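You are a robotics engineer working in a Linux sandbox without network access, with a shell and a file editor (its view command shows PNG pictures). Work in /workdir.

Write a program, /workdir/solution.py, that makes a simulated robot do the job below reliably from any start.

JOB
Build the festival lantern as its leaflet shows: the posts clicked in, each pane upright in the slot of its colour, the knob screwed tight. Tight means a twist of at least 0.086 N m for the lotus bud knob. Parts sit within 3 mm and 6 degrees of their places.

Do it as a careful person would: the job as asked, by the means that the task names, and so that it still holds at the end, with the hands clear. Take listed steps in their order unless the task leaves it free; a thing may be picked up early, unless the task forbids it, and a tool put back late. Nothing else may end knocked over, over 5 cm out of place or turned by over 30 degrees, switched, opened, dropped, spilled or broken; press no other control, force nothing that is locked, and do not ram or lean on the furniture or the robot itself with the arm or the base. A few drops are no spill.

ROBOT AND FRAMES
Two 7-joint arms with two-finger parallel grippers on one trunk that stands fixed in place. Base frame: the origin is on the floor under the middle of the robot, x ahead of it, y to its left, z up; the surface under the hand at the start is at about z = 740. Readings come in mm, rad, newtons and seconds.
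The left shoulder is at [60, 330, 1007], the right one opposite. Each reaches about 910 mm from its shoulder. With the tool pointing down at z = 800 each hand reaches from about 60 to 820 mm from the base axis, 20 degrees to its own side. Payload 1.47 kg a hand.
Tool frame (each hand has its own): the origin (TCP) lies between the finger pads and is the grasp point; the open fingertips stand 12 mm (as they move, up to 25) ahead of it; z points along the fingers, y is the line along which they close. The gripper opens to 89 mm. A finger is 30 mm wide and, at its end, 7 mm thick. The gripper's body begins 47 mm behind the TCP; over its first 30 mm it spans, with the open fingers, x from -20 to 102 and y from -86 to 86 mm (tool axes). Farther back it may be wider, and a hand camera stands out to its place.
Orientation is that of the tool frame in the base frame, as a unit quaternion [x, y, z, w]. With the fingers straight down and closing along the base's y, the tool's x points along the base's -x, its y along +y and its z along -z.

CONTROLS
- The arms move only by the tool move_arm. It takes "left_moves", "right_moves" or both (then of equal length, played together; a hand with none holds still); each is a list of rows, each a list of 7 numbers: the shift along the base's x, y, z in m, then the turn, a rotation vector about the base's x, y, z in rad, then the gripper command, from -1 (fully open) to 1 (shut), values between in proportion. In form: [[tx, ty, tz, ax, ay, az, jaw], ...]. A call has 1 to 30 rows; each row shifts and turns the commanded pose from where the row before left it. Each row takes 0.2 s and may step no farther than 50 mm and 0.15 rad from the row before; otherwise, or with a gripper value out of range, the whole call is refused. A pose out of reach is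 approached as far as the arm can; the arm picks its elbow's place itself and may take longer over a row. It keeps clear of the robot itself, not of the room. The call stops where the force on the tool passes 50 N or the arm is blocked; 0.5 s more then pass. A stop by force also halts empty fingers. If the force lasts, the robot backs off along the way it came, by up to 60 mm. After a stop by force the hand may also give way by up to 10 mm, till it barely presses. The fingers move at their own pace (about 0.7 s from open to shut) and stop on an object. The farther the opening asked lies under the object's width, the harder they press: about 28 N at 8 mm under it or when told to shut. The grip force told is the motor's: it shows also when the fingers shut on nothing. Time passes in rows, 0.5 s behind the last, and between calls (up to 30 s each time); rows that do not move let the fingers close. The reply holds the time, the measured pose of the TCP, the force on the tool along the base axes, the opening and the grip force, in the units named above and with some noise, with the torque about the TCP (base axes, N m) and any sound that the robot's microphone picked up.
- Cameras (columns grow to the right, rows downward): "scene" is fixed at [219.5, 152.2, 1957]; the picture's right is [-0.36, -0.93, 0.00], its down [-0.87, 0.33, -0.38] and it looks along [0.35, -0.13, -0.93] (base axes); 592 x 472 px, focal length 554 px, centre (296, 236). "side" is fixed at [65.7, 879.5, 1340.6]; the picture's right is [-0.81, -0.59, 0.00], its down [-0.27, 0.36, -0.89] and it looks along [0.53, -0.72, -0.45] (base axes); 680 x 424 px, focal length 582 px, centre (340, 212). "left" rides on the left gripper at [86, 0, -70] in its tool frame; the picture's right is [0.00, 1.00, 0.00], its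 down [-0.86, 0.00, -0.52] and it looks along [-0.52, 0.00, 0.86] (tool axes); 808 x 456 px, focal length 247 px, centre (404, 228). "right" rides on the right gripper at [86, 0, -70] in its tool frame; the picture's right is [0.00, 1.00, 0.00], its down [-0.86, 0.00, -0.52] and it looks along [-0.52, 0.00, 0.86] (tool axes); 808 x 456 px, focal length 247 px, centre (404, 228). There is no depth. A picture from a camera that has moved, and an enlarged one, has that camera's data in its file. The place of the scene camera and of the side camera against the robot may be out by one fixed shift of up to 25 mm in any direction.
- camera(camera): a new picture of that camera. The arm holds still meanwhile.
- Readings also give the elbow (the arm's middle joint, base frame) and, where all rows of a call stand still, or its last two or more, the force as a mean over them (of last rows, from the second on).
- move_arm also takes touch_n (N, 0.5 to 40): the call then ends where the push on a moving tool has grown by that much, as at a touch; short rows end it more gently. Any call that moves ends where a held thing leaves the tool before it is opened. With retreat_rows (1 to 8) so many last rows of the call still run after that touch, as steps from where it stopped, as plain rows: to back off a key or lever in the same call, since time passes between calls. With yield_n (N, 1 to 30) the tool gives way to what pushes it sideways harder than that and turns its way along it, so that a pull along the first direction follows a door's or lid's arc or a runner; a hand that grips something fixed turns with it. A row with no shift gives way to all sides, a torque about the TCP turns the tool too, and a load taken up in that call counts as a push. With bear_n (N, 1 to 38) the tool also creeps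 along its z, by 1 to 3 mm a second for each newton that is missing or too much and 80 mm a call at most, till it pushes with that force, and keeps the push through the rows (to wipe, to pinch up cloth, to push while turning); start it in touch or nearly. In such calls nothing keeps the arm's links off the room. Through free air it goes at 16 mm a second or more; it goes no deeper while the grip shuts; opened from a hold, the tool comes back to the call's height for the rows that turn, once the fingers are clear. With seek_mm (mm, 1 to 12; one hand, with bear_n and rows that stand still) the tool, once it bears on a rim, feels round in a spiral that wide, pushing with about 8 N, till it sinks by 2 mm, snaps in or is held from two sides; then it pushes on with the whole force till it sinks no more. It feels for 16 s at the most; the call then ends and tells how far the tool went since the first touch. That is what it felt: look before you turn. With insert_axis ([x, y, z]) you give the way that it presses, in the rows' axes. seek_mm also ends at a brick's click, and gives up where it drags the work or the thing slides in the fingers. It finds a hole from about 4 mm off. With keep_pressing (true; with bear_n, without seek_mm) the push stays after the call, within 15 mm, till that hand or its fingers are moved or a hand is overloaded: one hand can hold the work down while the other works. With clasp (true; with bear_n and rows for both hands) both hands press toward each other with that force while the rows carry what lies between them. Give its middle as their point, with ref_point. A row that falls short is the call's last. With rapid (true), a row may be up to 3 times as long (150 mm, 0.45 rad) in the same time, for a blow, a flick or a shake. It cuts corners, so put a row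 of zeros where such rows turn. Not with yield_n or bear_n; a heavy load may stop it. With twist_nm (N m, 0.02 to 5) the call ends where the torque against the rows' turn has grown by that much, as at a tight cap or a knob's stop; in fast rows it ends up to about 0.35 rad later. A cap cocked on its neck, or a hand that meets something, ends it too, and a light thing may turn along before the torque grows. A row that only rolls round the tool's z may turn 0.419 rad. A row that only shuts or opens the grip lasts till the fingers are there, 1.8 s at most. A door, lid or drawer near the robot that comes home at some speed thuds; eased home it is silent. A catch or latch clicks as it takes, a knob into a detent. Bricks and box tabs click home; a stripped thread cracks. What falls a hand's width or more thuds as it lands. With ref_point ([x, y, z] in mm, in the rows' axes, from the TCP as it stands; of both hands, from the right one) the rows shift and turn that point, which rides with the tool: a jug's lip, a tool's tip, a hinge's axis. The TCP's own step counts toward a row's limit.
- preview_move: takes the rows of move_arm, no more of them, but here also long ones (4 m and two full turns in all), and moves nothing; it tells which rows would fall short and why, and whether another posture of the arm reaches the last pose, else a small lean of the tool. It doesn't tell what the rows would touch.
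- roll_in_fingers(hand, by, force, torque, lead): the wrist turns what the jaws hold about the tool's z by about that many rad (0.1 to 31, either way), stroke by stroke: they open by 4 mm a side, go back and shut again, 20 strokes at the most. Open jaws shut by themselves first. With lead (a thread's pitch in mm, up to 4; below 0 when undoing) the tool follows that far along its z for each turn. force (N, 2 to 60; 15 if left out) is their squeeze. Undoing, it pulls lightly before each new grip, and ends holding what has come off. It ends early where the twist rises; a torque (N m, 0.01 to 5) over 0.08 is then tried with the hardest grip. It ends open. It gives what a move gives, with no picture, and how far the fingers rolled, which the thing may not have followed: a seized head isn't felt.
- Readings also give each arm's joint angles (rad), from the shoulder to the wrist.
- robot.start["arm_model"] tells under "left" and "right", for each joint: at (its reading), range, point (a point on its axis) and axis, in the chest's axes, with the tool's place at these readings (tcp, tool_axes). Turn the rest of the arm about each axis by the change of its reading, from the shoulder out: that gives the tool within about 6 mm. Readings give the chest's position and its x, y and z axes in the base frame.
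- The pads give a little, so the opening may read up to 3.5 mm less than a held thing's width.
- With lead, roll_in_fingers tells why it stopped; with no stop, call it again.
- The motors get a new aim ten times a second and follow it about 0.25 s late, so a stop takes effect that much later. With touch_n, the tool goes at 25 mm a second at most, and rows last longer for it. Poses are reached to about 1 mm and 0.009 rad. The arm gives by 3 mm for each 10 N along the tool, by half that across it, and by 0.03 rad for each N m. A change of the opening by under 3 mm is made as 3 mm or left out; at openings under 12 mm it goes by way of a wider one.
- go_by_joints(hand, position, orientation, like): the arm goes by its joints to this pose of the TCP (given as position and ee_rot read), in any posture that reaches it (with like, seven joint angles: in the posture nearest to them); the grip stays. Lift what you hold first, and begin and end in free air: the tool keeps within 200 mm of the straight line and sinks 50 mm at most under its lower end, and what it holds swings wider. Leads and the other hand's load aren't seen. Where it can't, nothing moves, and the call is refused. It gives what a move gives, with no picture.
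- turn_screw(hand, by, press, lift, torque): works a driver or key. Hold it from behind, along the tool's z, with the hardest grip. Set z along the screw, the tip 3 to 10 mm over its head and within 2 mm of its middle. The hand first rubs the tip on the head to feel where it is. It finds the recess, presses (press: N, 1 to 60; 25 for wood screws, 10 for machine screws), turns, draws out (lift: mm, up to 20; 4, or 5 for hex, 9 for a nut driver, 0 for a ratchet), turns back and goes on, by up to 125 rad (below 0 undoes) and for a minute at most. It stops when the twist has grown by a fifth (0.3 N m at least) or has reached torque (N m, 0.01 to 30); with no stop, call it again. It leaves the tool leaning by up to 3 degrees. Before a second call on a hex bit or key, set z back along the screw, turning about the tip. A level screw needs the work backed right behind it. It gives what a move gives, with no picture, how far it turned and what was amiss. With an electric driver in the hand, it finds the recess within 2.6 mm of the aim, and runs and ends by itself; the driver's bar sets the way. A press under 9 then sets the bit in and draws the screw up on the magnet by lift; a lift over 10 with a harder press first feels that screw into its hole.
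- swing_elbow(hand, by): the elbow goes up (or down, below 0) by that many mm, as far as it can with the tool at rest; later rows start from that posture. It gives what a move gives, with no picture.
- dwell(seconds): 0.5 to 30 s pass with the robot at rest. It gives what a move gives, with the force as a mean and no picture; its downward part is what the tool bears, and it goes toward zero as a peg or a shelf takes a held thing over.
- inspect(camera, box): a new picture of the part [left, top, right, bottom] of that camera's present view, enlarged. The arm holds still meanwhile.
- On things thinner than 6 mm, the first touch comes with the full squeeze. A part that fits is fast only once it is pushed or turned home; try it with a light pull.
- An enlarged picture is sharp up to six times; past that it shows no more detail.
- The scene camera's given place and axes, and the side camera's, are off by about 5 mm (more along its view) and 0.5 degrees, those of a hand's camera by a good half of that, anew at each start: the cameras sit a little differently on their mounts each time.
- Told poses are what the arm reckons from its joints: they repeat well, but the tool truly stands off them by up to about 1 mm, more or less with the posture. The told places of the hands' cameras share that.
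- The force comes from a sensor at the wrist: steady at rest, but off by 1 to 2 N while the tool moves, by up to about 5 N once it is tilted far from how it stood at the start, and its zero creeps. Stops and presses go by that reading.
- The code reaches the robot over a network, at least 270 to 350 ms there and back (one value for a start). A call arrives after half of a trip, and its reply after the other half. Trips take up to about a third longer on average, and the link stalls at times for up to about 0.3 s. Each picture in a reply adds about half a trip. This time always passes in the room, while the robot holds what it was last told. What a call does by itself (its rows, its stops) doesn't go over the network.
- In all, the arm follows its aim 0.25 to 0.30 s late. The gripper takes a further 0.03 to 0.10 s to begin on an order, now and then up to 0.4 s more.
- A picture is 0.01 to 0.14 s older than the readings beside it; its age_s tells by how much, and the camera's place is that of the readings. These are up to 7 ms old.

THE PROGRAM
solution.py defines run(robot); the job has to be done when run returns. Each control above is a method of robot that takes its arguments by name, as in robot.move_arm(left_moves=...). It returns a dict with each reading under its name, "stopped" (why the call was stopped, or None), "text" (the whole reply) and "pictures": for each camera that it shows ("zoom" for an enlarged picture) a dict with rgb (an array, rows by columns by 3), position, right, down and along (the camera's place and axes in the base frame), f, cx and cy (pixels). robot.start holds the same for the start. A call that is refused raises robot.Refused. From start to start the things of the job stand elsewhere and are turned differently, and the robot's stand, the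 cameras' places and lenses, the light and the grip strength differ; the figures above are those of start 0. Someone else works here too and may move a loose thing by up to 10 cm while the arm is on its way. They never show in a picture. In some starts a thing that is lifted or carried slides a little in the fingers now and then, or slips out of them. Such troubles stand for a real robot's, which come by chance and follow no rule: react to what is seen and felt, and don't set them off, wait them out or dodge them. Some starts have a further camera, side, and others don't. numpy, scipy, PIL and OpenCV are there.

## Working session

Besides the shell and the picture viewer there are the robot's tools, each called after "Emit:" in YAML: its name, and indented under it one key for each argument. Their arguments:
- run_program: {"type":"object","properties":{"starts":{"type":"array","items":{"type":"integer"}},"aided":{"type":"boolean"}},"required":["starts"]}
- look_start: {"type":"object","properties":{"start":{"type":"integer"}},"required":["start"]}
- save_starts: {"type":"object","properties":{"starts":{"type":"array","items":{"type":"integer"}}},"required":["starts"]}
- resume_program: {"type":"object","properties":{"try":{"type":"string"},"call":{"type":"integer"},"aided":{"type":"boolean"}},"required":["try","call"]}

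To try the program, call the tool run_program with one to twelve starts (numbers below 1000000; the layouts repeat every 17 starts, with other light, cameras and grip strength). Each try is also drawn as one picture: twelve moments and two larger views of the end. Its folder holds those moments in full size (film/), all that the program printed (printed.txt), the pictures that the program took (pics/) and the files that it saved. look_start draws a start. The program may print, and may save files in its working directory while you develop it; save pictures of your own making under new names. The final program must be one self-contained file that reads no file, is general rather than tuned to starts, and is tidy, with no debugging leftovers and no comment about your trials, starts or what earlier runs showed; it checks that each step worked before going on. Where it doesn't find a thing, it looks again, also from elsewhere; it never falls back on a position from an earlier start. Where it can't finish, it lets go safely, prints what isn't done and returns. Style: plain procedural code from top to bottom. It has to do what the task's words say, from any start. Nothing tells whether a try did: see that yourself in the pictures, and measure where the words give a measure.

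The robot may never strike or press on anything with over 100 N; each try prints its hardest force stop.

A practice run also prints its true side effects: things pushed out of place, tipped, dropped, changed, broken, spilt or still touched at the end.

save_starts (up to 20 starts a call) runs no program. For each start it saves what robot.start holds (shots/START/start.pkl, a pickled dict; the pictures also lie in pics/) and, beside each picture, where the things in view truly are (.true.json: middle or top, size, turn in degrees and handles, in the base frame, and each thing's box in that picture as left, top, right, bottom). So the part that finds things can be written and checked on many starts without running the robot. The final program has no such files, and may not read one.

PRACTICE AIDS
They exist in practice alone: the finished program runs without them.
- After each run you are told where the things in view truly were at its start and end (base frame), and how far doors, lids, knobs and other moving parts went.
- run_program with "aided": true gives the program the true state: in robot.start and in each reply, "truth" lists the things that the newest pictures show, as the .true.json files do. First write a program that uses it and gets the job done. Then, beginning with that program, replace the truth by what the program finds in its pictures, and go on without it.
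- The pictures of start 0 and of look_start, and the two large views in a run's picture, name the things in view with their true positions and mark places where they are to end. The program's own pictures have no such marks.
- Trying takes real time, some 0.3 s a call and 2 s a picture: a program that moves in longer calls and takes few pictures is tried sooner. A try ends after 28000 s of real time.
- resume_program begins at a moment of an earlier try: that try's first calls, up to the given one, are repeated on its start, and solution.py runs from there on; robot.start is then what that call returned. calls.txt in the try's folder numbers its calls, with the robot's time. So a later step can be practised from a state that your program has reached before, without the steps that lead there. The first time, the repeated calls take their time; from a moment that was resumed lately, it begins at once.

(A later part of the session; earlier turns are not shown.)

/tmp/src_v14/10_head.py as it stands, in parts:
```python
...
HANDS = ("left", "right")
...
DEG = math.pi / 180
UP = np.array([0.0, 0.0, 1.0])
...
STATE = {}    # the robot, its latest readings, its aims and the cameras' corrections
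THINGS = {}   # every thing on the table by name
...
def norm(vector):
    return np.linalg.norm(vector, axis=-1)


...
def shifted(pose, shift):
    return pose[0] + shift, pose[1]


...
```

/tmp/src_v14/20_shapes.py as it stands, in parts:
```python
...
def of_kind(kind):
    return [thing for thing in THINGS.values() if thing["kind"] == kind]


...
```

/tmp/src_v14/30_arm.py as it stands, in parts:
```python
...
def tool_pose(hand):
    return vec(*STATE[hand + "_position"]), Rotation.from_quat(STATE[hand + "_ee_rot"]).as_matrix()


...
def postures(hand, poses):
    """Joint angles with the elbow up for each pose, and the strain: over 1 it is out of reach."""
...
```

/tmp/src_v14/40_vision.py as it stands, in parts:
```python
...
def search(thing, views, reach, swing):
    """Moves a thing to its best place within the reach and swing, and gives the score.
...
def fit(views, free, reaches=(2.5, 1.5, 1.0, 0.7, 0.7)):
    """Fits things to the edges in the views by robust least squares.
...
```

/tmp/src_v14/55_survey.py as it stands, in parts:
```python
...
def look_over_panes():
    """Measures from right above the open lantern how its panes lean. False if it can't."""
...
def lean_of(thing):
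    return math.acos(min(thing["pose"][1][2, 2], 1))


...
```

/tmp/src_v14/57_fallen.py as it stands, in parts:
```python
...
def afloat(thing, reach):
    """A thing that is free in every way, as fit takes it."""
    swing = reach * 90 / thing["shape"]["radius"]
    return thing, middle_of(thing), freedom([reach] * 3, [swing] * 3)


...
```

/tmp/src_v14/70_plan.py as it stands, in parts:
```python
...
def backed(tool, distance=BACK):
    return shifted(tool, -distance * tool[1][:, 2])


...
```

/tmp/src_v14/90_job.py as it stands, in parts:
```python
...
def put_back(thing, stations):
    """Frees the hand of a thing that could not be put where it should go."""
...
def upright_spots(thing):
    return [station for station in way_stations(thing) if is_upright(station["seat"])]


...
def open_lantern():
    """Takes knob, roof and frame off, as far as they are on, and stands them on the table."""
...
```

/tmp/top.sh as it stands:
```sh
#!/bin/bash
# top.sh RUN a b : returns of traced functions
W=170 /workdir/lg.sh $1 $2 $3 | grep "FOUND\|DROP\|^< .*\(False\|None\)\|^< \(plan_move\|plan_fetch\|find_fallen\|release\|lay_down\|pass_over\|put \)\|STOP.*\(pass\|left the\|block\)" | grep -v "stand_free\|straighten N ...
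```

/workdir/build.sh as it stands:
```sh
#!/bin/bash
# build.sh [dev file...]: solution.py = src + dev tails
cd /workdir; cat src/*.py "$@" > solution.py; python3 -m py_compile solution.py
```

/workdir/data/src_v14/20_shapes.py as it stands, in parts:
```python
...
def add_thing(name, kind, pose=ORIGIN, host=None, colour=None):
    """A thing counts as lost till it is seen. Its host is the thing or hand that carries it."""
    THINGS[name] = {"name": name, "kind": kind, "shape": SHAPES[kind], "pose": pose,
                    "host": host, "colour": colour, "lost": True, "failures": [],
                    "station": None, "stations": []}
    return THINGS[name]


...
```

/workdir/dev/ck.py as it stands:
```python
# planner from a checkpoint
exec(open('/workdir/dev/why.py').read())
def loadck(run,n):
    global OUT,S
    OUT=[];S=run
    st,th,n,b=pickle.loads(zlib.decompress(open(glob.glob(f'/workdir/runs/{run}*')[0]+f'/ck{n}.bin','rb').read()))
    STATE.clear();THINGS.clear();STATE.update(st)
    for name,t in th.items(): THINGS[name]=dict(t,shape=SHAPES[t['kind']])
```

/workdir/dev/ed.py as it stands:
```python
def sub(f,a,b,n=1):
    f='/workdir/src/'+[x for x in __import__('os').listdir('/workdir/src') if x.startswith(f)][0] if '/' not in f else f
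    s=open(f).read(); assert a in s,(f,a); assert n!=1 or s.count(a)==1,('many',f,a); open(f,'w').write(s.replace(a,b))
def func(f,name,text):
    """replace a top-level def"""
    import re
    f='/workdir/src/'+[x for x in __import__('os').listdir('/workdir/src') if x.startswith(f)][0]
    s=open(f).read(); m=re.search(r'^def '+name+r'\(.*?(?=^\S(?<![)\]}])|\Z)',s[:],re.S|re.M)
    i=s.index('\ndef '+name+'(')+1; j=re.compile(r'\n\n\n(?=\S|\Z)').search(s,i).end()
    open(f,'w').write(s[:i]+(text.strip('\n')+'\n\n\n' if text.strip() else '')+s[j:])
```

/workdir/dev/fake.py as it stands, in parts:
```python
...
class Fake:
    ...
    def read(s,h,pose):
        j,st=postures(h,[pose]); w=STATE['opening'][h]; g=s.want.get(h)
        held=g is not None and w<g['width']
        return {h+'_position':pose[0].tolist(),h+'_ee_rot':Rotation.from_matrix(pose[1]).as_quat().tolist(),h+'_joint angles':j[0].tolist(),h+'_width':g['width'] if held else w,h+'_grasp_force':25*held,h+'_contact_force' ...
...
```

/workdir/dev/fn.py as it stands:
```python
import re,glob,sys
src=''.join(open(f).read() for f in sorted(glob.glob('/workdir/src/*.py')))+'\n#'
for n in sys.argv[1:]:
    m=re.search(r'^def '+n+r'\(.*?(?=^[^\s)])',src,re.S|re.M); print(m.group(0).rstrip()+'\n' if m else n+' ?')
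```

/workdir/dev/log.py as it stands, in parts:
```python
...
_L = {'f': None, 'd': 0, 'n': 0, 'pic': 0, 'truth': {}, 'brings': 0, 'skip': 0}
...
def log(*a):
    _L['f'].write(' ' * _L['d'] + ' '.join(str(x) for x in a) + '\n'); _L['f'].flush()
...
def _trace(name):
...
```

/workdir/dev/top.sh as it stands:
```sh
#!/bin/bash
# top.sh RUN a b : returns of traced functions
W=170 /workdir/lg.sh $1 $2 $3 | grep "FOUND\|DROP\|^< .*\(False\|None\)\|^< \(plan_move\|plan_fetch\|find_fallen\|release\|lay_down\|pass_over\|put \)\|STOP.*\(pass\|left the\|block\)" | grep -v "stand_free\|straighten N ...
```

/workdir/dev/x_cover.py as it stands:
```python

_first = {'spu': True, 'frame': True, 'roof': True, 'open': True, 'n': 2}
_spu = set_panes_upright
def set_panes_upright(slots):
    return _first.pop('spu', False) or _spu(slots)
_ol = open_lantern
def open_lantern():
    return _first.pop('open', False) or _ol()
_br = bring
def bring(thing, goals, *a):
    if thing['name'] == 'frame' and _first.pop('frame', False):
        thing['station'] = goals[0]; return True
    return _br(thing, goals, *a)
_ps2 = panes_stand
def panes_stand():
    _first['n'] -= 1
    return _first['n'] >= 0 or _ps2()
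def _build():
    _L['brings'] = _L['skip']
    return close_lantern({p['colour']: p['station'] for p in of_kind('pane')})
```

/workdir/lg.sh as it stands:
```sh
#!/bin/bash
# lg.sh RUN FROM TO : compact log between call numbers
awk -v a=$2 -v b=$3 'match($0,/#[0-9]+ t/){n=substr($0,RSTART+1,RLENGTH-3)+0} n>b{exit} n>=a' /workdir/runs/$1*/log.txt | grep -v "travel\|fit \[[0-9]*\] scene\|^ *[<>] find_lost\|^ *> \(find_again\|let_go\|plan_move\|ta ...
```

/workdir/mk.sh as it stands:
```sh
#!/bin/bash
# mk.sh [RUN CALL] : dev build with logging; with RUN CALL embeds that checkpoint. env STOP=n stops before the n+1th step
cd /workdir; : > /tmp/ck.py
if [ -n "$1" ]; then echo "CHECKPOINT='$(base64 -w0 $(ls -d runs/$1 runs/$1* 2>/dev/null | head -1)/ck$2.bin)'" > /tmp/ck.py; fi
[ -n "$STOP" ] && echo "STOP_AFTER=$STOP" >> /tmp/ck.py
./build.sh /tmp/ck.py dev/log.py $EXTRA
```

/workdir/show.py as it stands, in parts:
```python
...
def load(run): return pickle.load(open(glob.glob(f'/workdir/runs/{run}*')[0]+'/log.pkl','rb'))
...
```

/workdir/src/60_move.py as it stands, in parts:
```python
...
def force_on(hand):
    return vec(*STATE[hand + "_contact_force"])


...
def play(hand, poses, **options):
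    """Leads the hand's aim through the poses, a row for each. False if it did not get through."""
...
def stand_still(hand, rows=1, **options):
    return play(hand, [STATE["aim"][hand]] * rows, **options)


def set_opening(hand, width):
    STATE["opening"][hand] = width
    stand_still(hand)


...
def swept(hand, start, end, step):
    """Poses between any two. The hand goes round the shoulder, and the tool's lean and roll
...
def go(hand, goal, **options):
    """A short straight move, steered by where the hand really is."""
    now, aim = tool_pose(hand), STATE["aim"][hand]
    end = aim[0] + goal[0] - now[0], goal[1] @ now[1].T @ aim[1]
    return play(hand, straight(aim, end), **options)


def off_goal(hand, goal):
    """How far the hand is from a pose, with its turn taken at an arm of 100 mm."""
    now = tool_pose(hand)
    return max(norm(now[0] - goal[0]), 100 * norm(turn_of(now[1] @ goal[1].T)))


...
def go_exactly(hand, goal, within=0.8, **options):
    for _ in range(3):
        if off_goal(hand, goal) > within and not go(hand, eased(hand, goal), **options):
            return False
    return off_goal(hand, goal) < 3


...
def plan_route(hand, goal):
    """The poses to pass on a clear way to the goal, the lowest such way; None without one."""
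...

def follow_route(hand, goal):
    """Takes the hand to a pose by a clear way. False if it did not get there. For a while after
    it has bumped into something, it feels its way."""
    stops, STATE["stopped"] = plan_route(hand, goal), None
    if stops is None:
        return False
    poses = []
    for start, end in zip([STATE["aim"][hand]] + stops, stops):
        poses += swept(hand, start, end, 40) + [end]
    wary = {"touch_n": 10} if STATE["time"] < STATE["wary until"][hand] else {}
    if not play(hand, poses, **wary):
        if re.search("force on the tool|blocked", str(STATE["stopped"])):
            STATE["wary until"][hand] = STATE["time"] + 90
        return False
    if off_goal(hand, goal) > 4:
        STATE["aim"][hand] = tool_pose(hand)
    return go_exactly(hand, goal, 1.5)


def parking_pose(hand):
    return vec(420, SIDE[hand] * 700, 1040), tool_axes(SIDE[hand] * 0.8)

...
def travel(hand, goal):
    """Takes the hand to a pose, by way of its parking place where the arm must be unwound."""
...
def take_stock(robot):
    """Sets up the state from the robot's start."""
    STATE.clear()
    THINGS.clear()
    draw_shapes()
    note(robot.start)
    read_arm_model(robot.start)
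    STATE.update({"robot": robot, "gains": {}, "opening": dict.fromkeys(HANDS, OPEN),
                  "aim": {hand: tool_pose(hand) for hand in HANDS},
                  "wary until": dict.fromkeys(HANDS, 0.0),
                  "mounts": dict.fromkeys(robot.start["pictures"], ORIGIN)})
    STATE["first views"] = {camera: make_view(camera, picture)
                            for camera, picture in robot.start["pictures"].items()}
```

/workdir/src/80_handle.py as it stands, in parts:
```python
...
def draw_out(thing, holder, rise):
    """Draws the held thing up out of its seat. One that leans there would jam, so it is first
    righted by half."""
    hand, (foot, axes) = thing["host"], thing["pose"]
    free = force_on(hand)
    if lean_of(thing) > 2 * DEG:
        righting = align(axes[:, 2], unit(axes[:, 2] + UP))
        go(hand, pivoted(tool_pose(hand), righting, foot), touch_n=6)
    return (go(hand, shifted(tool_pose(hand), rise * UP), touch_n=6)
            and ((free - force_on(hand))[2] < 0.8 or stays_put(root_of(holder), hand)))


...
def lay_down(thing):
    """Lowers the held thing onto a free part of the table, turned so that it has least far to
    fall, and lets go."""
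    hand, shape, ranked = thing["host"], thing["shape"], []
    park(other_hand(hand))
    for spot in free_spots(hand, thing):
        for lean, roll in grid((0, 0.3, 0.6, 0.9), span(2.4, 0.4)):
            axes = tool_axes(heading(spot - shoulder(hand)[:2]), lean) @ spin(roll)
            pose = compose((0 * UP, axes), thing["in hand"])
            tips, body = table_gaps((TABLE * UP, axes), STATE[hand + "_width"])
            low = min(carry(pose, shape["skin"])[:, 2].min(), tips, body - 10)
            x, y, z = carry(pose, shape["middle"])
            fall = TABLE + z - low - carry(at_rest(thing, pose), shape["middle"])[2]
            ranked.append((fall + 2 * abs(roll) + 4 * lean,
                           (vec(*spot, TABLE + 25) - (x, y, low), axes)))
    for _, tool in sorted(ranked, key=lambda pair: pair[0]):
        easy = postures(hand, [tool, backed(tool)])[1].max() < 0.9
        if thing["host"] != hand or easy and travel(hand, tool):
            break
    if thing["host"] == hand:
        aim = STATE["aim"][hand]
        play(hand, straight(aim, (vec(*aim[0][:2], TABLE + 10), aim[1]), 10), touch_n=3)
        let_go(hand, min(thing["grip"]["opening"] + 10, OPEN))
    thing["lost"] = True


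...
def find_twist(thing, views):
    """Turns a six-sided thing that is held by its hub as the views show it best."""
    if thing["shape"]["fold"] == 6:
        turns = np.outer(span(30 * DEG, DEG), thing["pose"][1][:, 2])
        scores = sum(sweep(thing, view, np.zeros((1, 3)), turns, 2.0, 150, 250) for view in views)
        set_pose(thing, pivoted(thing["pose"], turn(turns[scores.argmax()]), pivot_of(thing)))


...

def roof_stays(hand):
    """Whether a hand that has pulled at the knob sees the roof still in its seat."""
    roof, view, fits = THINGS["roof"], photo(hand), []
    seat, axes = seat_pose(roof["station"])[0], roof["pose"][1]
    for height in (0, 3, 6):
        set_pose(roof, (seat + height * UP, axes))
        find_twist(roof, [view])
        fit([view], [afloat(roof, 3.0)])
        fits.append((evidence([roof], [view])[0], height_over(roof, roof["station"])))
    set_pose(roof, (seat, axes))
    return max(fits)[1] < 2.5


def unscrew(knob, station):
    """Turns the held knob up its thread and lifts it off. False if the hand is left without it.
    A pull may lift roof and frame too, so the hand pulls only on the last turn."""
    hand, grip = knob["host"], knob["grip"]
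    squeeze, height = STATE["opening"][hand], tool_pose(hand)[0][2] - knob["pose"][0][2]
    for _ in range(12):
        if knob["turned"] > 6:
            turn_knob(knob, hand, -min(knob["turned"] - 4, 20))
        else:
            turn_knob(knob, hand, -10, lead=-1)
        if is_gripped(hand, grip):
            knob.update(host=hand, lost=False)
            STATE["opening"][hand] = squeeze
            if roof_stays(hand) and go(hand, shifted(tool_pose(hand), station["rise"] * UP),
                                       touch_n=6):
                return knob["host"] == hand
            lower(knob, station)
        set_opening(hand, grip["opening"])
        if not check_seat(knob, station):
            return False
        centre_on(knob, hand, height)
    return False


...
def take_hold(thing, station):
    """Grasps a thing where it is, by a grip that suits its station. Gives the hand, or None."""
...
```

```bash
cd /workdir && python3 - <<'E'
exec(open('dev/ed.py').read())
func('60','follow_route','''
def follow_route(hand, goal):
    """Takes the hand to a pose by a clear way. False if it did not get there. It lifts off what
    it bumps into, and then feels its way for a while."""
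    stops = plan_route(hand, goal)
    if stops is None:
        return False
    poses = []
    for start, end in zip([STATE["aim"][hand]] + stops, stops):
        poses += swept(hand, start, end, 40) + [end]
    wary = any(STATE["time"] - moment < 90 for moment in STATE["bumps"])
    through = play(hand, poses, **({"touch_n": 10} if wary else {}))
    if norm(force_on(hand)) > 11 or any(why in str(STATE["stopped"]) for why in ("force", "block")):
        STATE["bumps"].append(STATE["time"])
        STATE["aim"][hand] = tool_pose(hand)
        go(hand, shifted(tool_pose(hand), 10 * UP), touch_n=10)
        return False
    if through and off_goal(hand, goal) > 4:
        STATE["aim"][hand] = tool_pose(hand)
    return through and go_exactly(hand, goal, 1.5)
''')
sub('60','''                  "wary until": dict.fromkeys(HANDS, 0.0),
''','')
sub('60','''STATE.update({"robot": robot, "gains": {}, "opening"''','''STATE.update({"robot": robot, "gains": {}, "bumps": [], "opening"''')
sub('80','''    for _, tool in sorted(ranked, key=lambda pair: pair[0]):
        easy = postures(hand, [tool, backed(tool)])[1].max() < 0.9
        if thing["host"] != hand or easy and travel(hand, tool):
''','''    bumps = len(STATE["bumps"])
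    for _, tool in sorted(ranked, key=lambda pair: pair[0]):
        easy = postures(hand, [tool, backed(tool)])[1].max() < 0.9
        if thing["host"] != hand or len(STATE["bumps"]) > bumps + 2 or easy and travel(hand, tool):
''')
sub('20','''"station": None, "stations": []}''','''"station": None, "stations": [], "turned": 0.0}''')
E
grep -n 'STATE\["stopped"\]\|STATE\["text"\]' src/*.py | cut -c1-150; grep -n "gains" src/60_move.py; awk 'length>100' src/*.py
cat > dev/x_unscrew.py <<'E'

STATE['bumps'] = []
_ts = take_stock
def take_stock(robot):
    _ts(robot); STATE.setdefault('bumps', []); THINGS['knob']['turned'] = 37.7
_trace('roof_stays')
_tk = turn_knob; _cnt = {'n': 0}
def turn_knob(knob, hand, by, **o):
    r = _tk(knob, hand, by, **o); log('turned', knob['turned']); _cnt['n'] += 1
    if _cnt['n'] in PROVOKE:      # provoke: pull although the knob is still on its thread
        set_opening(hand, 17); go(hand, shifted(tool_pose(hand), 4.8 * UP))
    return r
def _build():
    _L['brings'] = _L['skip']
    print('open', open_lantern(), 'leans', look_over_panes() and [round(lean_of(p) / DEG, 1) for p in of_kind('pane')])
PROVOKE = (1, 2)
E
EXTRA=dev/x_unscrew.py ./mk.sh 036_start3 1215 && grep -n "CHECKPOINT 1215" -B2 -A3 runs/036_start3/log.txt | cut -c1-150; head -3 runs/036_start3/calls.txt; tail -2 runs/036_start3/calls.txt
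```

```text
src/60_move.py:30:    return "out of reach" in STATE["text"]
src/60_move.py:46:            STATE["stopped"] = "refused"
src/60_move.py:47:        if STATE["stopped"] or fell_short():
src/60_move.py:177:    if norm(force_on(hand)) > 11 or any(why in str(STATE["stopped"]) for why in ("force", "block")):
src/60_move.py:213:        if STATE["stopped"]:
src/60_move.py:230:    return (not STATE["stopped"] and is_wound_up(hand) and park(hand)
src/80_handle.py:429:        clicked = "snap" in STATE["text"] or "click" in STATE["text"]
src/80_handle.py:449:    return "torque asked" in str(STATE["stopped"])
254:    STATE.update({"robot": robot, "gains": {}, "bumps": [], "opening": dict.fromkeys(HANDS, OPEN),
295- < release True 
296-< bring True (10s)
297:CHECKPOINT 1215 panes_stand 
298-> panes_stand
299- > look_round [484.8 -48.3 740. ] [260 340] [900 970] [0.70 1.10]
300-  #1216 t2753  r20  [ 419.4 -700.4 1040.1] F [ 1.9  0.5 -0.9] T [-40 280 -10] w 42.5 0.0  
1 4.5 s go_by_joints
2 8.4 s go_by_joints
3 8.8 s camera
1635 3954.7 s move_arm
1636 3957.2 s move_arm
```

Emit:
resume_program:
  try: "036_start3"
  call: 1215

```text
start 3: the program ran to its end; ended at 3052 s after 71 calls; force stops 0; side effects: none; picture: runs/040_start3/film.png
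truly, at the start (base frame, mm): lantern base middle [620.0, -61.0, 756.0], turned 8.0 degrees; lantern lamp middle [856.0, -230.0, 790.0], turned 134.0 degrees; shadow drum middle [877.0, -326.0, 768.0], turned -79.0 degrees; carp pane middle [627.0, -233.0, 805.0], turned -93.0 degrees; star pane middle [731.0, -238.0, 805.0], turned -93.0 degrees; lotus pane middle [557.0, -230.0, 805.0], turned -93.0 degrees; moon pane middle [662.0, -234.0, 805.0], turned -93.0 degrees; hare pane middle [592.0, -231.0, 805.0], turned -93.0 degrees; drum pane middle [697.0, -236.0, 805.0], turned -93.0 degrees; top frame middle [646.0, 317.0, 772.0], turned -65.0 degrees; lantern roof middle [633.0, -424.0, 762.0], turned -14.0 degrees; lantern post middle [566.0, 158.0, 813.0], turned -91.0 degrees; lantern post middle [606.0, 157.0, 813.0], turned -91.0 degrees; lantern post middle [646.0, 156.0, 813.0], turned -91.0 degrees; lantern post middle [565.0, 118.0, 813.0], turned -91.0 degrees; lantern post middle [605.0, 117.0, 813.0], turned -91.0 degrees
truly, at the end (base frame, mm): lantern base middle [486.0, -47.0, 756.0], turned 7.0 degrees; lantern lamp middle [487.0, -47.0, 808.0], turned 112.0 degrees; shadow drum middle [486.0, -47.0, 822.0], turned -72.0 degrees; carp pane middle [494.0, -115.0, 817.0], turned -173.0 degrees; star pane middle [550.0, -74.0, 817.0], turned -112.0 degrees; lotus pane middle [547.0, -2.0, 817.0], turned -53.0 degrees; moon pane middle [478.0, 22.0, 817.0], turned -173.0 degrees; hare pane middle [423.0, -21.0, 817.0], turned -112.0 degrees; drum pane middle [432.0, -89.0, 817.0], turned 127.0 degrees; top frame middle [706.0, 330.0, 772.0], turned -60.0 degrees; lantern roof middle [511.0, 511.0, 762.0], turned 90.0 degrees; lantern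 post middle [535.0, -111.0, 826.0], turned -94.0 degrees; lantern post middle [455.0, -121.0, 826.0], turned 133.0 degrees; lantern post middle [407.0, -57.0, 826.0], turned -85.0 degrees; lantern post middle [566.0, -37.0, 826.0], turned -42.0 degrees; lantern post middle [518.0, 27.0, 826.0], turned -114.0 degrees
open True leans [6.1, 0.9, 0.9, 0.2, 0.8, 0.6]
The lantern is built.
cpu 14s calls 1286 time 3052
```

```bash
cd /workdir; grep -v "fit .* left \(base\|knob\)" runs/040_start3/log.txt | sed -n '1,200p' | grep -A75 "> unscrew" | sed 's/stopped in row \([0-9]*\)[^:]*: \(.\{30\}\).*/STOP\1 \2/; s/  */ /g' | cut -c1-215
```

```text
 > unscrew knob @roof
 #1227 t2837 roll_in_fingers l0 {'by': -20, 'force': 15, 'torque': 1} [487.5 -46.9 969. ] F [-0.4 1.5 -1.3] T [-250 -40 10] w 38.7 0.1 fingers rolled: -18.326 | strokes: 7
 turned 19.374000000000002
 #1228 t2838 l1 [487.4 -47. 969. ] F [-0.4 1.4 -1.3] T [-250 -30 20] w 26.4 23.1 
 #1229 t2840 l1 [487.5 -46.9 973.7] F [-0.2 1.4 -2.7] T [-240 20 20] w 26.4 23.1 
 > roof_stays left
 fit [3] left roof [485.3 -46.5 893.5] yaw 5.6 z [ 0.5 -0. ] moved [-0.3 1.1 1.5] 0.8deg ev 0.53 0.79 400
 fit [4] left roof [485.3 -46.4 896.1] yaw 7.4 z [-0.3 -1.3] moved [-0.3 1.3 1.1] 1.5deg ev 0.62 0.79 400
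 fit [5] left roof [484.9 -46.4 897.5] yaw 7.1 z [-0. -0.4] moved [-0.7 1.3 -0.5] 0.5deg ev 0.57 0.76 400
 < roof_stays False 
 > lower knob @roof
 #1231 t2843 l6 {'touch_n': 3} [487.7 -47.1 969.1] F [-0.8 1.5 -1.1] T [-260 -30 20] w 26.4 22.4 STOP5 the force on the tool changed 
 < lower True 
 #1232 t2844 l1 [487.7 -47.1 969.1] F [-0.2 1.7 -1.2] T [-300 -20 20] w 41.6 0.0 
 > check_seat knob @roof
 > fit_seated knob @roof [view:left view:right]
 < fit_seated True 
 < check_seat True 
 #1235 t2847 l1 {'touch_n': 5} [487.2 -47.1 968.2] F [-0.3 1.6 -1.1] T [-280 -20 20] w 41.6 0.1 
 #1236 t2848 l1 {'touch_n': 5} [487. -47. 966.3] F [-0.4 1.6 -1.3] T [-280 -60 10] w 41.6 0.0 
 #1237 t2849 l1 {'touch_n': 5} [487.1 -47.1 967.8] F [-0.4 1.8 -1.4] T [-300 -60 10] w 41.6 0.0 
 #1238 t2910 roll_in_fingers l0 {'by': -15.374000000000002, 'force': 15, 'torque': 1} [485.3 -46.1 970.6] F [-0.2 2.2 -1.6] T [-370 -20 10] w 38.5 0.1 fingers rolled: -15.376 | strokes: 6
 turned 3.998000000000003
 #1239 t2911 l1 [485.3 -46.1 970.6] F [ 0. 2.1 -1.5] T [-360 10 10] w 26.4 22.5 
 #1240 t2912 l1 [486.2 -45.7 974.4] F [-0.1 1.8 -2.6] T [-310 0 10] w 26.4 22.7 
 > roof_stays left
 fit [14] left roof [485.8 -43.1 895.7] yaw 6.5 z [0.2 0.6] moved [-0.8 1.6 3.7] 0.4deg ev 0.74 0.81 400
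 fit [15] left roof [485.8 -43.3 896.1] yaw 7.0 z [ 0.3 -0. ] moved [-0.8 1.5 1.1] 0.4deg ev 0.93 0.82 400
 fit [16] left roof [485.9 -43.9 896.9] yaw 6.4 z [-0. -0.9] moved [-0.8 0.9 -1.1] 1.2deg ev 0.67 0.84 400
 < roof_stays False 
 > lower knob @roof
 #1242 t2915 l5 {'touch_n': 3} [486. -45.9 970.7] F [-0.1 2.1 -1.2] T [-330 10 20] w 26.4 23.6 STOP5 the force on the tool changed 
 < lower True 
 #1243 t2917 l1 [486. -45.9 970.7] F [-0.2 2. -1.2] T [-340 -20 10] w 41.6 0.1 
 > check_seat knob @roof
 > fit_seated knob @roof [view:left view:right]
 < fit_seated True 
 < check_seat True 
 #1246 t2950 roll_in_fingers l0 {'by': -10, 'force': 15, 'torque': 1, 'lead': -1} [485.6 -45.5 976.9] F [-0.4 2. -1.6] T [-350 -40 0] w 26.4 28.0 it has come off its thread and is still held fingers rolled: -6.632 |
 turned 0.0
 > roof_stays left
 fit [25] left roof [484.7 -42.9 892.4] yaw 6.8 z [ 0.2 -0.1] moved [-0.4 1.7 0.4] 0.9deg ev 0.91 0.75 400
 fit [26] left roof [485. -43.7 894.5] yaw 6.5 z [ 1.1 -0. ] moved [-0.1 0.9 -0.5] 1.0deg ev 0.54 0.76 400
 fit [27] left roof [484.5 -44.3 896.9] yaw 8.0 z [0.1 0.9] moved [-0.6 0.3 -1.1] 0.8deg ev 0.52 0.71 400
 < roof_stays True 
 #1248 t2954 l1 {'touch_n': 6} [ 485.3 -45.4 1002.2] F [-0.5 2.2 -1.6] T [-360 -50 10] w 26.4 27.9 
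 < unscrew True (3s)
 > put_back knob [@None @None @None @None]
 > put knob @None 0.00
 > travel left [540.1 330. 804.6]
 #1249 t2960 l24 [539.8 329.5 804.4] F [-0.5 2. -1.6] T [-330 -50 0] w 26.4 28.0 
 < travel True 
 > lower knob @None
 #1250 t2965 l19 {'touch_n': 3} [540.8 329.2 769.8] F [-0.4 2. -1.2] T [-360 -50 10] w 26.4 28.0 STOP19 the force on the tool changed 
 < lower True 
 < put True 
 > release knob @None left
 > let_go left 41.60
 #1251 t2966 l1 [540.8 329.3 769.8] F [-0.2 2. -1.3] T [-330 -10 20] w 41.6 0.0 
 #1252 t2968 l2 [539.6 329.5 834. ] F [-0.6 2.1 -1.8] T [-350 -70 10] w 41.6 0.0 
 < let_go True 
 > look_at knob left
 > find_again knob left view:left
 < find_again True 
 < look_at True 
 < release True 
 < put_back None 
 > bring roof [@None @None @None @None]
 fit [29] scene leaflet [865.7 256.4 740. ] yaw -0.9 z [-0. 0.1] moved [-0.6 1.4 -0. ] 0.1deg ev 0.92 0.66 400
 fit [30] scene base [484.1 -43.8 740.1] yaw 7.2 z [-0. -0.] moved [-0.2 -1.3 0.1] 0.8deg ev 0.00 0.00 0
 fit [31] scene rack [ 635.9 -235.3 740. ] yaw -93.4 z [0. 0.] moved [ 1. -1.2 -0. ] 0.9deg ev 0.80 0.55 400
 fit [32] scene block [604.8 137.8 740. ] yaw -1.0 z [-0. -0.] moved [-0.4 -1.1 -0. ] 0.3deg ev 0.66 0.51 307
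 > find_lost [base rack block]
 < find_lost True 
 > plan_move roof [@None @None @None @None]
 < plan_move [@None left grip0/36 5.24 0.00] 
```

```bash
cd /workdir && python3 - <<'E'
exec(open('dev/ed.py').read())
sub('80','''def roof_stays(hand):
    """Whether a hand that has pulled at the knob sees the roof still in its seat."""
''','''def roof_stays(hand, free):
    """Whether a hand that has pulled at the knob neither feels the roof's weight nor sees it
    over its seat. free is the force on the hand without a load."""
    stand_still(hand, 4)
''')
sub('80','''        find_twist(roof, [view])
        fit([view], [afloat(roof, 3.0)])''','''        search(roof, [view], 5, 30 * DEG)
        fit([view], [afloat(roof, 3.0)])''')
sub('80','''    return max(fits)[1] < 2.5''','''    return max(fits)[1] < 2.5 and (free - force_on(hand))[2] < 0.8''')
sub('80','''    for _ in range(12):
        if knob["turned"] > 6:''','''    for _ in range(12):
        stand_still(hand, 4)
        free = force_on(hand)
        if knob["turned"] > 6:''')
sub('80','''            if roof_stays(hand) and go(hand, shifted(tool_pose(hand), station["rise"] * UP),
                                       touch_n=6):
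''','''            over = shifted(tool_pose(hand), station["rise"] * UP)
            if roof_stays(hand, free) and go(hand, over, touch_n=6):
''')
E
EXTRA=dev/x_unscrew.py ./mk.sh 036_start3 1215
```

```text
(no output)
```

Emit:
resume_program:
  try: "036_start3"
  call: 1215

```text
start 3: the program ran to its end; ended at 3104 s after 92 calls; force stops 0; side effects: none; picture: runs/041_start3/film.png
truly, at the start (base frame, mm): lantern base middle [620.0, -61.0, 756.0], turned 8.0 degrees; lantern lamp middle [856.0, -230.0, 790.0], turned 134.0 degrees; shadow drum middle [877.0, -326.0, 768.0], turned -79.0 degrees; carp pane middle [627.0, -233.0, 805.0], turned -93.0 degrees; star pane middle [731.0, -238.0, 805.0], turned -93.0 degrees; lotus pane middle [557.0, -230.0, 805.0], turned -93.0 degrees; moon pane middle [662.0, -234.0, 805.0], turned -93.0 degrees; hare pane middle [592.0, -231.0, 805.0], turned -93.0 degrees; drum pane middle [697.0, -236.0, 805.0], turned -93.0 degrees; top frame middle [646.0, 317.0, 772.0], turned -65.0 degrees; lantern roof middle [633.0, -424.0, 762.0], turned -14.0 degrees; lantern post middle [566.0, 158.0, 813.0], turned -91.0 degrees; lantern post middle [606.0, 157.0, 813.0], turned -91.0 degrees; lantern post middle [646.0, 156.0, 813.0], turned -91.0 degrees; lantern post middle [565.0, 118.0, 813.0], turned -91.0 degrees; lantern post middle [605.0, 117.0, 813.0], turned -91.0 degrees
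truly, at the end (base frame, mm): lantern base middle [486.0, -47.0, 756.0], turned 7.0 degrees; lantern lamp middle [487.0, -47.0, 808.0], turned 112.0 degrees; shadow drum middle [486.0, -47.0, 822.0], turned -72.0 degrees; carp pane middle [494.0, -115.0, 817.0], turned -173.0 degrees; star pane middle [550.0, -74.0, 817.0], turned -112.0 degrees; lotus pane middle [547.0, -2.0, 817.0], turned -53.0 degrees; moon pane middle [478.0, 22.0, 817.0], turned -173.0 degrees; hare pane middle [423.0, -21.0, 817.0], turned -112.0 degrees; drum pane middle [432.0, -89.0, 817.0], turned 127.0 degrees; top frame middle [511.0, 511.0, 772.0], turned -38.0 degrees; lantern roof middle [524.0, -465.0, 762.0], turned -16.0 degrees; lantern post middle [535.0, -111.0, 826.0], turned -94.0 degrees; lantern post middle [455.0, -121.0, 826.0], turned 133.0 degrees; lantern post middle [407.0, -57.0, 826.0], turned -85.0 degrees; lantern post middle [566.0, -37.0, 826.0], turned -42.0 degrees; lantern post middle [518.0, 27.0, 826.0], turned -114.0 degrees
open True leans [6.1, 1.0, 1.0, 0.1, 0.8, 0.5]
The lantern is built.
cpu 16s calls 1307 time 3104
```

```bash
cd /workdir; grep -v "fit .* left \(base\|knob\)" runs/041_start3/log.txt | sed -n '/> unscrew/,/< unscrew/p' | grep -v "check_seat\|fit_seated" | sed 's/stopped in row \([0-9]*\)[^:]*: \(.\{30\}\).*/STOP\1 \2/; s/ T \[[^]]*\]//; s/  */ /g' | cut -c1-190; bash dev/top.sh 041_start3 1250 1310
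```

```text
 > unscrew knob @roof
 #1226 t2774 l4 [486.5 -48.4 967.4] F [2.1 1.9 1.4] w 26.4 27.2 
 #1227 t2837 roll_in_fingers l0 {'by': -20, 'force': 15, 'torque': 1} [485.8 -47.3 970.5] F [-0.2 1.6 -1.4] w 39.2 0.0 fingers rolled: -18.326 | strokes: 7
 turned 19.374000000000002
 #1228 t2839 l1 [485.8 -47.3 970.5] F [-0.2 1.5 -1.3] w 26.0 27.2 
 #1229 t2841 l1 [486.6 -47.2 975.5] F [-0.3 1.4 -2.5] w 26.0 27.4 
 > roof_stays left [2.1 1.9 1.4]
 #1230 t2843 l4 [486.5 -47.2 975.5] F [-0.3 1.5 -2.5] w 26.0 27.4 
 fit [3] left roof [488.6 -47.4 892.9] yaw 8.1 z [-1. -0.1] moved [-0.2 1. 0.9] 1.1deg ev 0.67 0.78 400
 fit [4] left roof [486. -44.2 898. ] yaw 7.1 z [0.2 0. ] moved [0.5 1.8 3. ] 1.0deg ev 0.97 0.77 400
 fit [5] left roof [486. -44.2 898. ] yaw 7.1 z [0.2 0. ] moved [-0.3 0.2 -0. ] 0.2deg ev 0.97 0.77 400
 < roof_stays False 
 > lower knob @roof
 #1232 t2846 l9 {'touch_n': 3} [486.5 -47.4 970.3] F [-0.3 1.7 -1.2] w 26.0 26.9 STOP6 the force on the tool changed 
 < lower True 
 #1233 t2848 l1 [486.5 -47.4 969.3] F [-0.2 1.8 -1.3] w 41.1 0.2 
 #1236 t2851 l1 {'touch_n': 5} [486. -46.3 969.4] F [-0.2 1.7 -1.6] w 41.1 0.0 
 #1237 t2852 l1 {'touch_n': 5} [486.2 -45.4 969.5] F [-0.3 1.5 -1.5] w 41.1 0.0 
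 #1238 t2854 l4 [486. -45.5 969.4] F [-0.2 1.7 -1.5] w 41.1 0.1 
 #1239 t2914 roll_in_fingers l0 {'by': -15.374000000000002, 'force': 15, 'torque': 1} [485.1 -45.6 971.7] F [-0.3 1.9 -1.3] w 38.5 0.1 fingers rolled: -15.376 | strokes: 6
 turned 3.998000000000003
 #1240 t2916 l1 [485.2 -45.6 971.7] F [-0.1 1.9 -1.3] w 26.0 27.4 
 #1241 t2918 l1 [485.1 -45.4 975.9] F [ 0. 1.9 -2.8] w 26.0 27.2 
 > roof_stays left [-0.2 1.7 -1.5]
 #1242 t2919 l4 [485.1 -45.4 976.1] F [ 0.1 1.9 -2.7] w 26.0 27.6 
 fit [14] left roof [484.7 -43.1 896.9] yaw 7.1 z [0.2 0.1] moved [-0. 3.6 4.9] 0.2deg ev 0.94 0.83 400
 fit [15] left roof [484.7 -43. 896.9] yaw 7.1 z [0.2 0.1] moved [-0. 0.4 1.9] 0.2deg ev 0.94 0.83 400
 fit [16] left roof [484.7 -43. 896.9] yaw 7.1 z [0.2 0.1] moved [-0. -0.4 -1.1] 0.2deg ev 0.94 0.83 400
 < roof_stays False 
 > lower knob @roof
 #1244 t2923 l10 {'touch_n': 3} [485.1 -45.9 971.7] F [-0.3 2.2 -1.2] w 26.0 27.5 STOP6 the force on the tool changed 
 < lower True 
 #1245 t2924 l1 [485.1 -45.9 971.7] F [ 0. 2. -1.6] w 41.1 0.1 
 #1248 t2927 l1 {'touch_n': 5} [485.3 -45.8 971.7] F [-0.2 2.2 -1.2] w 41.1 0.0 
 #1249 t2928 l1 {'touch_n': 5} [485.4 -45.7 970.6] F [-0.2 2. -1.1] w 41.1 0.1 
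 #1250 t2930 l4 [485.4 -45.6 970.6] F [-0.2 2. -1.2] w 41.1 0.1 
 #1251 t2962 roll_in_fingers l0 {'by': -10, 'force': 15, 'torque': 1, 'lead': -1} [484.9 -46. 977.3] F [-0.4 2.1 -1.5] w 26.0 27.7 it has come off its thread and is still held fingers rolled
 turned 0.0
 > roof_stays left [-0.2 2. -1.2]
 #1252 t2963 l4 [484.8 -46. 977.1] F [-0.3 2.1 -1.4] w 26.0 27.7 
 fit [25] left roof [484.6 -43. 892.5] yaw 7.1 z [0.2 0.1] moved [-0.2 -0.2 0.5] 0.2deg ev 0.94 0.76 400
 fit [26] left roof [484.6 -43. 892.5] yaw 7.1 z [0.3 0. ] moved [-0.2 -0.2 -2.5] 0.1deg ev 0.95 0.76 400
 fit [27] left roof [483.7 -39.9 896.6] yaw 7.3 z [ 0.1 -0.7] moved [ 0.5 -0.3 -1.4] 0.8deg ev 0.70 0.73 400
 < roof_stays True 
 #1254 t2967 l1 {'touch_n': 6} [ 484.8 -45.8 1003.1] F [-0.3 2. -1.7] w 26.0 27.8 
 < unscrew True (4s)
put True ;release True ;put_back None ;plan_move [@None left grip0/36 5 0] ;stays_put False ;draw_out False ;take False ;plan_move [@None right grip0/36 0 0] ;put True ;release True ;plan_move [@None left grip0/32 0 0] ;put True ;release True ;
```

```bash
cd /workdir && sed -n '/> bring roof/,/< bring/p' runs/041_start3/log.txt | grep -v "travel\|find_again\|let_go\|scene" | sed 's/stopped in row \([0-9]*\)[^:]*: \(.\{30\}\).*/STOP\1 \2/; s/ T \[[^]]*\]//; s/  */ /g' | cut -c1-150 | head -70; python3 dev/fn.py settle_on; grep -h -A2 "> draw_out \(roof\|frame\)" runs/03[3-6]*/log.txt runs/040*/log.txt | grep "#" | sed 's/ T \[[^]]*\]//; s/  */ /g' | cut -c1-100
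```

```text
 > bring roof [@None @None @None @None]
 > find_lost [base rack block]
 < find_lost True 
 > plan_move roof [@None @None @None @None]
 < plan_move [@None left grip0/36 5.24 0.00] 
 > take roof left grip0/36 5.24
 > grasp roof left grip0/36 5.24
 #1261 t2986 l17 [ 485.5 -44.9 1011.6] F [-0.4 2.1 -1.5] w 51.3 0.1 
 > look_at roof left
 fit [33] left base [484.2 -44.6 740.3] yaw 7.4 z [ 0. -0.] moved [0.4 0.6 0.3] 0.8deg ev 0.00 0.00 0
 fit [34] left roof [484.6 -45.2 892.5] yaw 7.2 z [0.1 0.1] moved [ 0. -0. 0.2] 0.1deg ev 0.93 0.87 400
 < look_at True 
 #1263 t2989 l1 [ 484.2 -44.3 1007.1] F [-0.3 2. -1.2] w 51.3 0.0 
 #1264 t2992 l2 {'touch_n': 5} [484.7 -45.4 945.5] F [-0.1 1.9 -1.3] w 51.3 0.0 
 #1265 t2993 l1 {'touch_n': 5} [485.9 -44.8 947.1] F [-0.2 2.1 -1.5] w 51.3 0.0 
 #1266 t2994 l1 {'touch_n': 5} [484.8 -45.3 947.2] F [-0.1 2.2 -1.4] w 51.3 0.0 
 #1267 t2995 l1 {'touch_n': 5} [485. -45.2 947.2] F [-0.2 2. -1.4] w 51.3 0.1 
 #1268 t2998 l1 [484.9 -45.3 947.3] F [-0.3 2. -1.3] w 34.8 27.4 
 < grasp True 
 > draw_out roof frame 60
 #1269 t3001 l2 {'touch_n': 6} [ 484.6 -45. 1007. ] F [-0.1 2. -2.1] w 34.8 27.4 
 > stays_put base left
 fit [35] left base [488.2 -49.6 740. ] yaw 9.4 z [-0. 0.] moved [0. 0. 0.] 0.0deg ev 0.00 0.00 0
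 < stays_put False 
 < draw_out False 
 #1271 t3005 l13 {'touch_n': 8} [485.1 -45.1 947.2] F [-0.3 2. -1.2] w 33.7 24.6 
 #1272 t3006 l1 [485.1 -45.1 947.2] F [-0.3 1.9 -1.3] w 50.8 0.1 
 #1273 t3008 l2 [ 484.5 -45.2 1011.9] F [ 0. 2. -1.9] w 50.8 0.0 
 < take False 
 > find_lost [base rack block]
 < find_lost True 
 > plan_move roof [@None @None @None @None]
 < plan_move [@None right grip0/36 0.00 0.00] 
 > take roof right grip0/36 0.00
 > grasp roof right grip0/36 0.00
 #1275 t3015 l24 [ 419.3 700.4 1039.3] F [ 0. 1.9 -1.3] w 50.8 0.1 
 #1276 t3017 go_by_joints l0 [ 419.6 699.8 1040.4] F [-0.4 2. -1.5] w 50.8 0.1 
 #1277 t3022 r20 [ 484.5 -44.5 1010.7] F [ 1.8 0.2 -0.4] w 51.3 0.1 
 > look_at roof right
 fit [39] right base [486.6 -45.9 740. ] yaw 12.5 z [-0. -0.] moved [-0.6 -0.3 -0. ] 0.5deg ev 0.00 0.00 0
 fit [40] right base [485.5 -46.4 740.2] yaw 15.7 z [0. 0.] moved [-0.1 0.5 0.2] 0.3deg ev 0.00 0.00 0
 fit [41] right roof [486.2 -46.5 892.2] yaw 15.5 z [0.4 0.1] moved [-0. -0. 0.1] 0.2deg ev 0.91 0.82 400
 < look_at True 
 #1279 t3024 r2 [ 487.5 -46.3 1007.5] F [ 1.8 0.3 -0.7] w 51.3 0.1 
 #1280 t3028 r2 {'touch_n': 5} [486. -46.5 946.3] F [ 1.8 0.1 -0.6] w 51.3 0.0 
 #1281 t3030 r1 [486.1 -46.4 946.6] F [ 1.9 -0.1 -0.7] w 36.1 27.4 
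 < grasp True 
 > draw_out roof frame 60
 #1282 t3033 r2 {'touch_n': 6} [ 486.4 -46.9 1006.4] F [ 1.7 0.3 -1.3] w 36.1 27.3 
 < draw_out True 
 < take True 
 > put roof @None 0.00
 #1283 t3039 r22 [ 524.6 -464.5 828.5] F [ 1.8 0.3 -1.2] w 36.1 27.6 
 > lower roof @None
 #1284 t3044 r19 {'touch_n': 3} [ 524.3 -465.2 794.6] F [ 1.7 0. -0.7] w 36.1 27.3 STOP19 the force on the tool changed 
 < lower True 
 < put True 
 > release roof @None right
 #1285 t3046 r1 [ 524.3 -465.2 794.6] F [ 1.4 0.1 -0.6] w 51.3 0.1 
 #1286 t3047 r2 [ 524.4 -464.8 859.8] F [ 1.7 0.1 -0.9] w 51.3 0.0 
 > look_at roof right
 fit [42] right roof [ 524.1 -465.4 740.1] yaw -16.2 z [ 0.1 -0. ] moved [-0.4 -0.3 0.1] 0.1deg ev 0.94 0.86 400
 < look_at True 
 < release True 
 < bring True (4s)
def settle_on(thing, view, poses, reach, swing):
    """Fits a resting thing from each of these poses, the likeliest first. Keeps the best fit if
    the view bears it out."""
    members, start, scored = family(thing), thing["pose"], []
    for pose in poses:
        set_pose(thing, at_rest(thing, pose))
        search(thing, [view], reach, swing)
        fit([view], [resting(thing)])
        scored.append((merit_of(thing, [view]) - 0.03 * bool(scored), thing["pose"], view["error"]))
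    _, pose, view["error"] = max(scored, key=lambda row: row[0])
    set_pose(thing, pose)
    if not (borne_out(members, [view]) or borne_out(firm_family(thing), [view])):
        set_pose(thing, start)
        return False
    for member in members:
        member["lost"] = False
    return True

 #1185 t2625 l2 {'touch_n': 6} [ 484.8 -46.8 1006.7] F [-0.5 2.1 -1.7] w 33.2 26.8 
 #1199 t2664 r1 {'touch_n': 6} [486.1 -48.3 940.4] F [ 1.9 0.3 -1.3] w 31.7 27.2 
 #1106 t2465 l1 {'touch_n': 6} [462.3 -64.9 939.9] F [-0.6 -0.1 -0.4] w 31.7 21.8 
 #1266 t3066 l2 {'touch_n': 6} [ 485.3 -45.7 1006.9] F [-0.2 2.1 -2.1] w 34.8 27.1 
 #1280 t3099 r2 {'touch_n': 6} [ 486.8 -46.7 1006.6] F [ 1.6 0.2 -1.4] w 36.1 22.9 
 #1293 t3130 l2 {'touch_n': 6} [ 484.1 -45.8 1009.6] F [-0.2 2.5 -2.3] w 33.2 21.5 
 #1305 t3161 r2 {'touch_n': 6} [ 486.3 -49.2 1010.3] F [ 1.5 0. -0.9] w 36.1 22.2 
 #1318 t3199 l1 {'touch_n': 6} [484.3 -47.3 939.2] F [-0.5 2. -1.9] w 31.7 27.5 
 #1261 t2986 l2 {'touch_n': 6} [ 484.2 -44.7 1006.6] F [-0.2 1.9 -1.8] w 33.2 27.2 
 #1274 t3021 l1 {'touch_n': 6} [484.1 -46.4 938.9] F [-0.1 2. -2.1] w 31.7 27.7 
```

```bash
cd /workdir && python3 - <<'E'
exec(open('dev/ed.py').read())
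sub('80','''def roof_stays(hand, free):
    """Whether a hand that has pulled at the knob neither feels the roof's weight nor sees it
    over its seat. free is the force on the hand without a load."""
    stand_still(hand, 4)
''','''def roof_stays(hand):
    """Whether a hand that has pulled at the knob sees the roof still in its seat."""
''')
sub('80','''    return max(fits)[1] < 2.5 and (free - force_on(hand))[2] < 0.8''','''    return max(fits)[1] < 2.5''')
sub('80','''        stand_still(hand, 4)
        free = force_on(hand)
        if knob["turned"] > 6:''','''        if knob["turned"] > 6:''')
sub('80','roof_stays(hand, free) and','roof_stays(hand) and')
sub('80','''    free = force_on(hand)
    if lean_of(thing) > 2 * DEG:''','''    free, heaviest = force_on(hand), 1.1 if thing["kind"] in ("roof", "frame") else 0.8
    if lean_of(thing) > 2 * DEG:''')
sub('80','(free - force_on(hand))[2] < 0.8 or stays_put','(free - force_on(hand))[2] < heaviest or stays_put')
E
awk 'length>100' src/*.py
cat > dev/x_bump.py <<'E'

_ts = take_stock
def take_stock(robot):
    _ts(robot); STATE.setdefault('bumps', []); THINGS['knob']['turned'] = 37.7
def turn_knob(knob, hand, by, **o):
    go(hand, shifted(tool_pose(hand), 4.8 * UP))
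def roof_stays(hand): return True
def _build():
    _L['brings'] = _L['skip']
    knob = THINGS['knob']; hand = take_hold(knob, knob['station'])
    print(unscrew(knob, knob['station'])); put_back(knob, upright_spots(knob)); print('bumps', STATE['bumps'])
E
EXTRA=dev/x_bump.py ./mk.sh 036_start3 1215
```

```text
(no output)
```

Emit:
resume_program:
  try: "036_start3"
  call: 1215

```text
start 3: the program ran to its end; ended at 2836 s after 25 calls; force stops 0; side effects: none; picture: runs/042_start3/film.png
truly, at the start (base frame, mm): lantern base middle [620.0, -61.0, 756.0], turned 8.0 degrees; lantern lamp middle [856.0, -230.0, 790.0], turned 134.0 degrees; shadow drum middle [877.0, -326.0, 768.0], turned -79.0 degrees; carp pane middle [627.0, -233.0, 805.0], turned -93.0 degrees; star pane middle [731.0, -238.0, 805.0], turned -93.0 degrees; lotus pane middle [557.0, -230.0, 805.0], turned -93.0 degrees; moon pane middle [662.0, -234.0, 805.0], turned -93.0 degrees; hare pane middle [592.0, -231.0, 805.0], turned -93.0 degrees; drum pane middle [697.0, -236.0, 805.0], turned -93.0 degrees; top frame middle [646.0, 317.0, 772.0], turned -65.0 degrees; lantern roof middle [633.0, -424.0, 762.0], turned -14.0 degrees; lantern post middle [566.0, 158.0, 813.0], turned -91.0 degrees; lantern post middle [606.0, 157.0, 813.0], turned -91.0 degrees; lantern post middle [646.0, 156.0, 813.0], turned -91.0 degrees; lantern post middle [565.0, 118.0, 813.0], turned -91.0 degrees; lantern post middle [605.0, 117.0, 813.0], turned -91.0 degrees
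truly, at the end (base frame, mm): lantern base middle [487.0, 10.0, 756.0], turned -7.0 degrees; lantern lamp middle [466.0, -10.0, 782.0], turned 55.0 degrees; shadow drum middle [450.0, -2.0, 787.0], turned -143.0 degrees; carp pane middle [470.0, -175.0, 742.0], turned -176.0 degrees; star pane middle [504.0, -29.0, 798.0], turned -90.0 degrees; lotus pane middle [486.0, 30.0, 805.0], turned -100.0 degrees; moon pane middle [497.0, 85.0, 817.0], turned 173.0 degrees; hare pane middle [442.0, 47.0, 814.0], turned -159.0 degrees; drum pane middle [418.0, -20.0, 817.0], turned 113.0 degrees; top frame middle [543.0, 367.0, 772.0], turned -69.0 degrees; lantern roof middle [542.0, 367.0, 772.0], turned 50.0 degrees; lantern post middle [518.0, -64.0, 826.0], turned -108.0 degrees; lantern post middle [439.0, -54.0, 826.0], turned 118.0 degrees; lantern post middle [408.0, 20.0, 826.0], turned -100.0 degrees; lantern post middle [567.0, 0.0, 826.0], turned -56.0 degrees; lantern post middle [536.0, 73.0, 826.0], turned -128.0 degrees
True
bumps [2781.1, 2784.8, 2803.9, 2808.9, 2813.0]
The lantern is built.
cpu 18s calls 1240 time 2836
```

```bash
cd /workdir; cat >> dev/x_cover.py <<'E'
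_ts = take_stock
def take_stock(robot):
    _ts(robot); STATE.setdefault('bumps', []); THINGS['knob'].setdefault('turned', 0.0)
_trace('roof_stays')
E
EXTRA=dev/x_cover.py ./mk.sh 031_start3 1110
```

```text
(no output)
```

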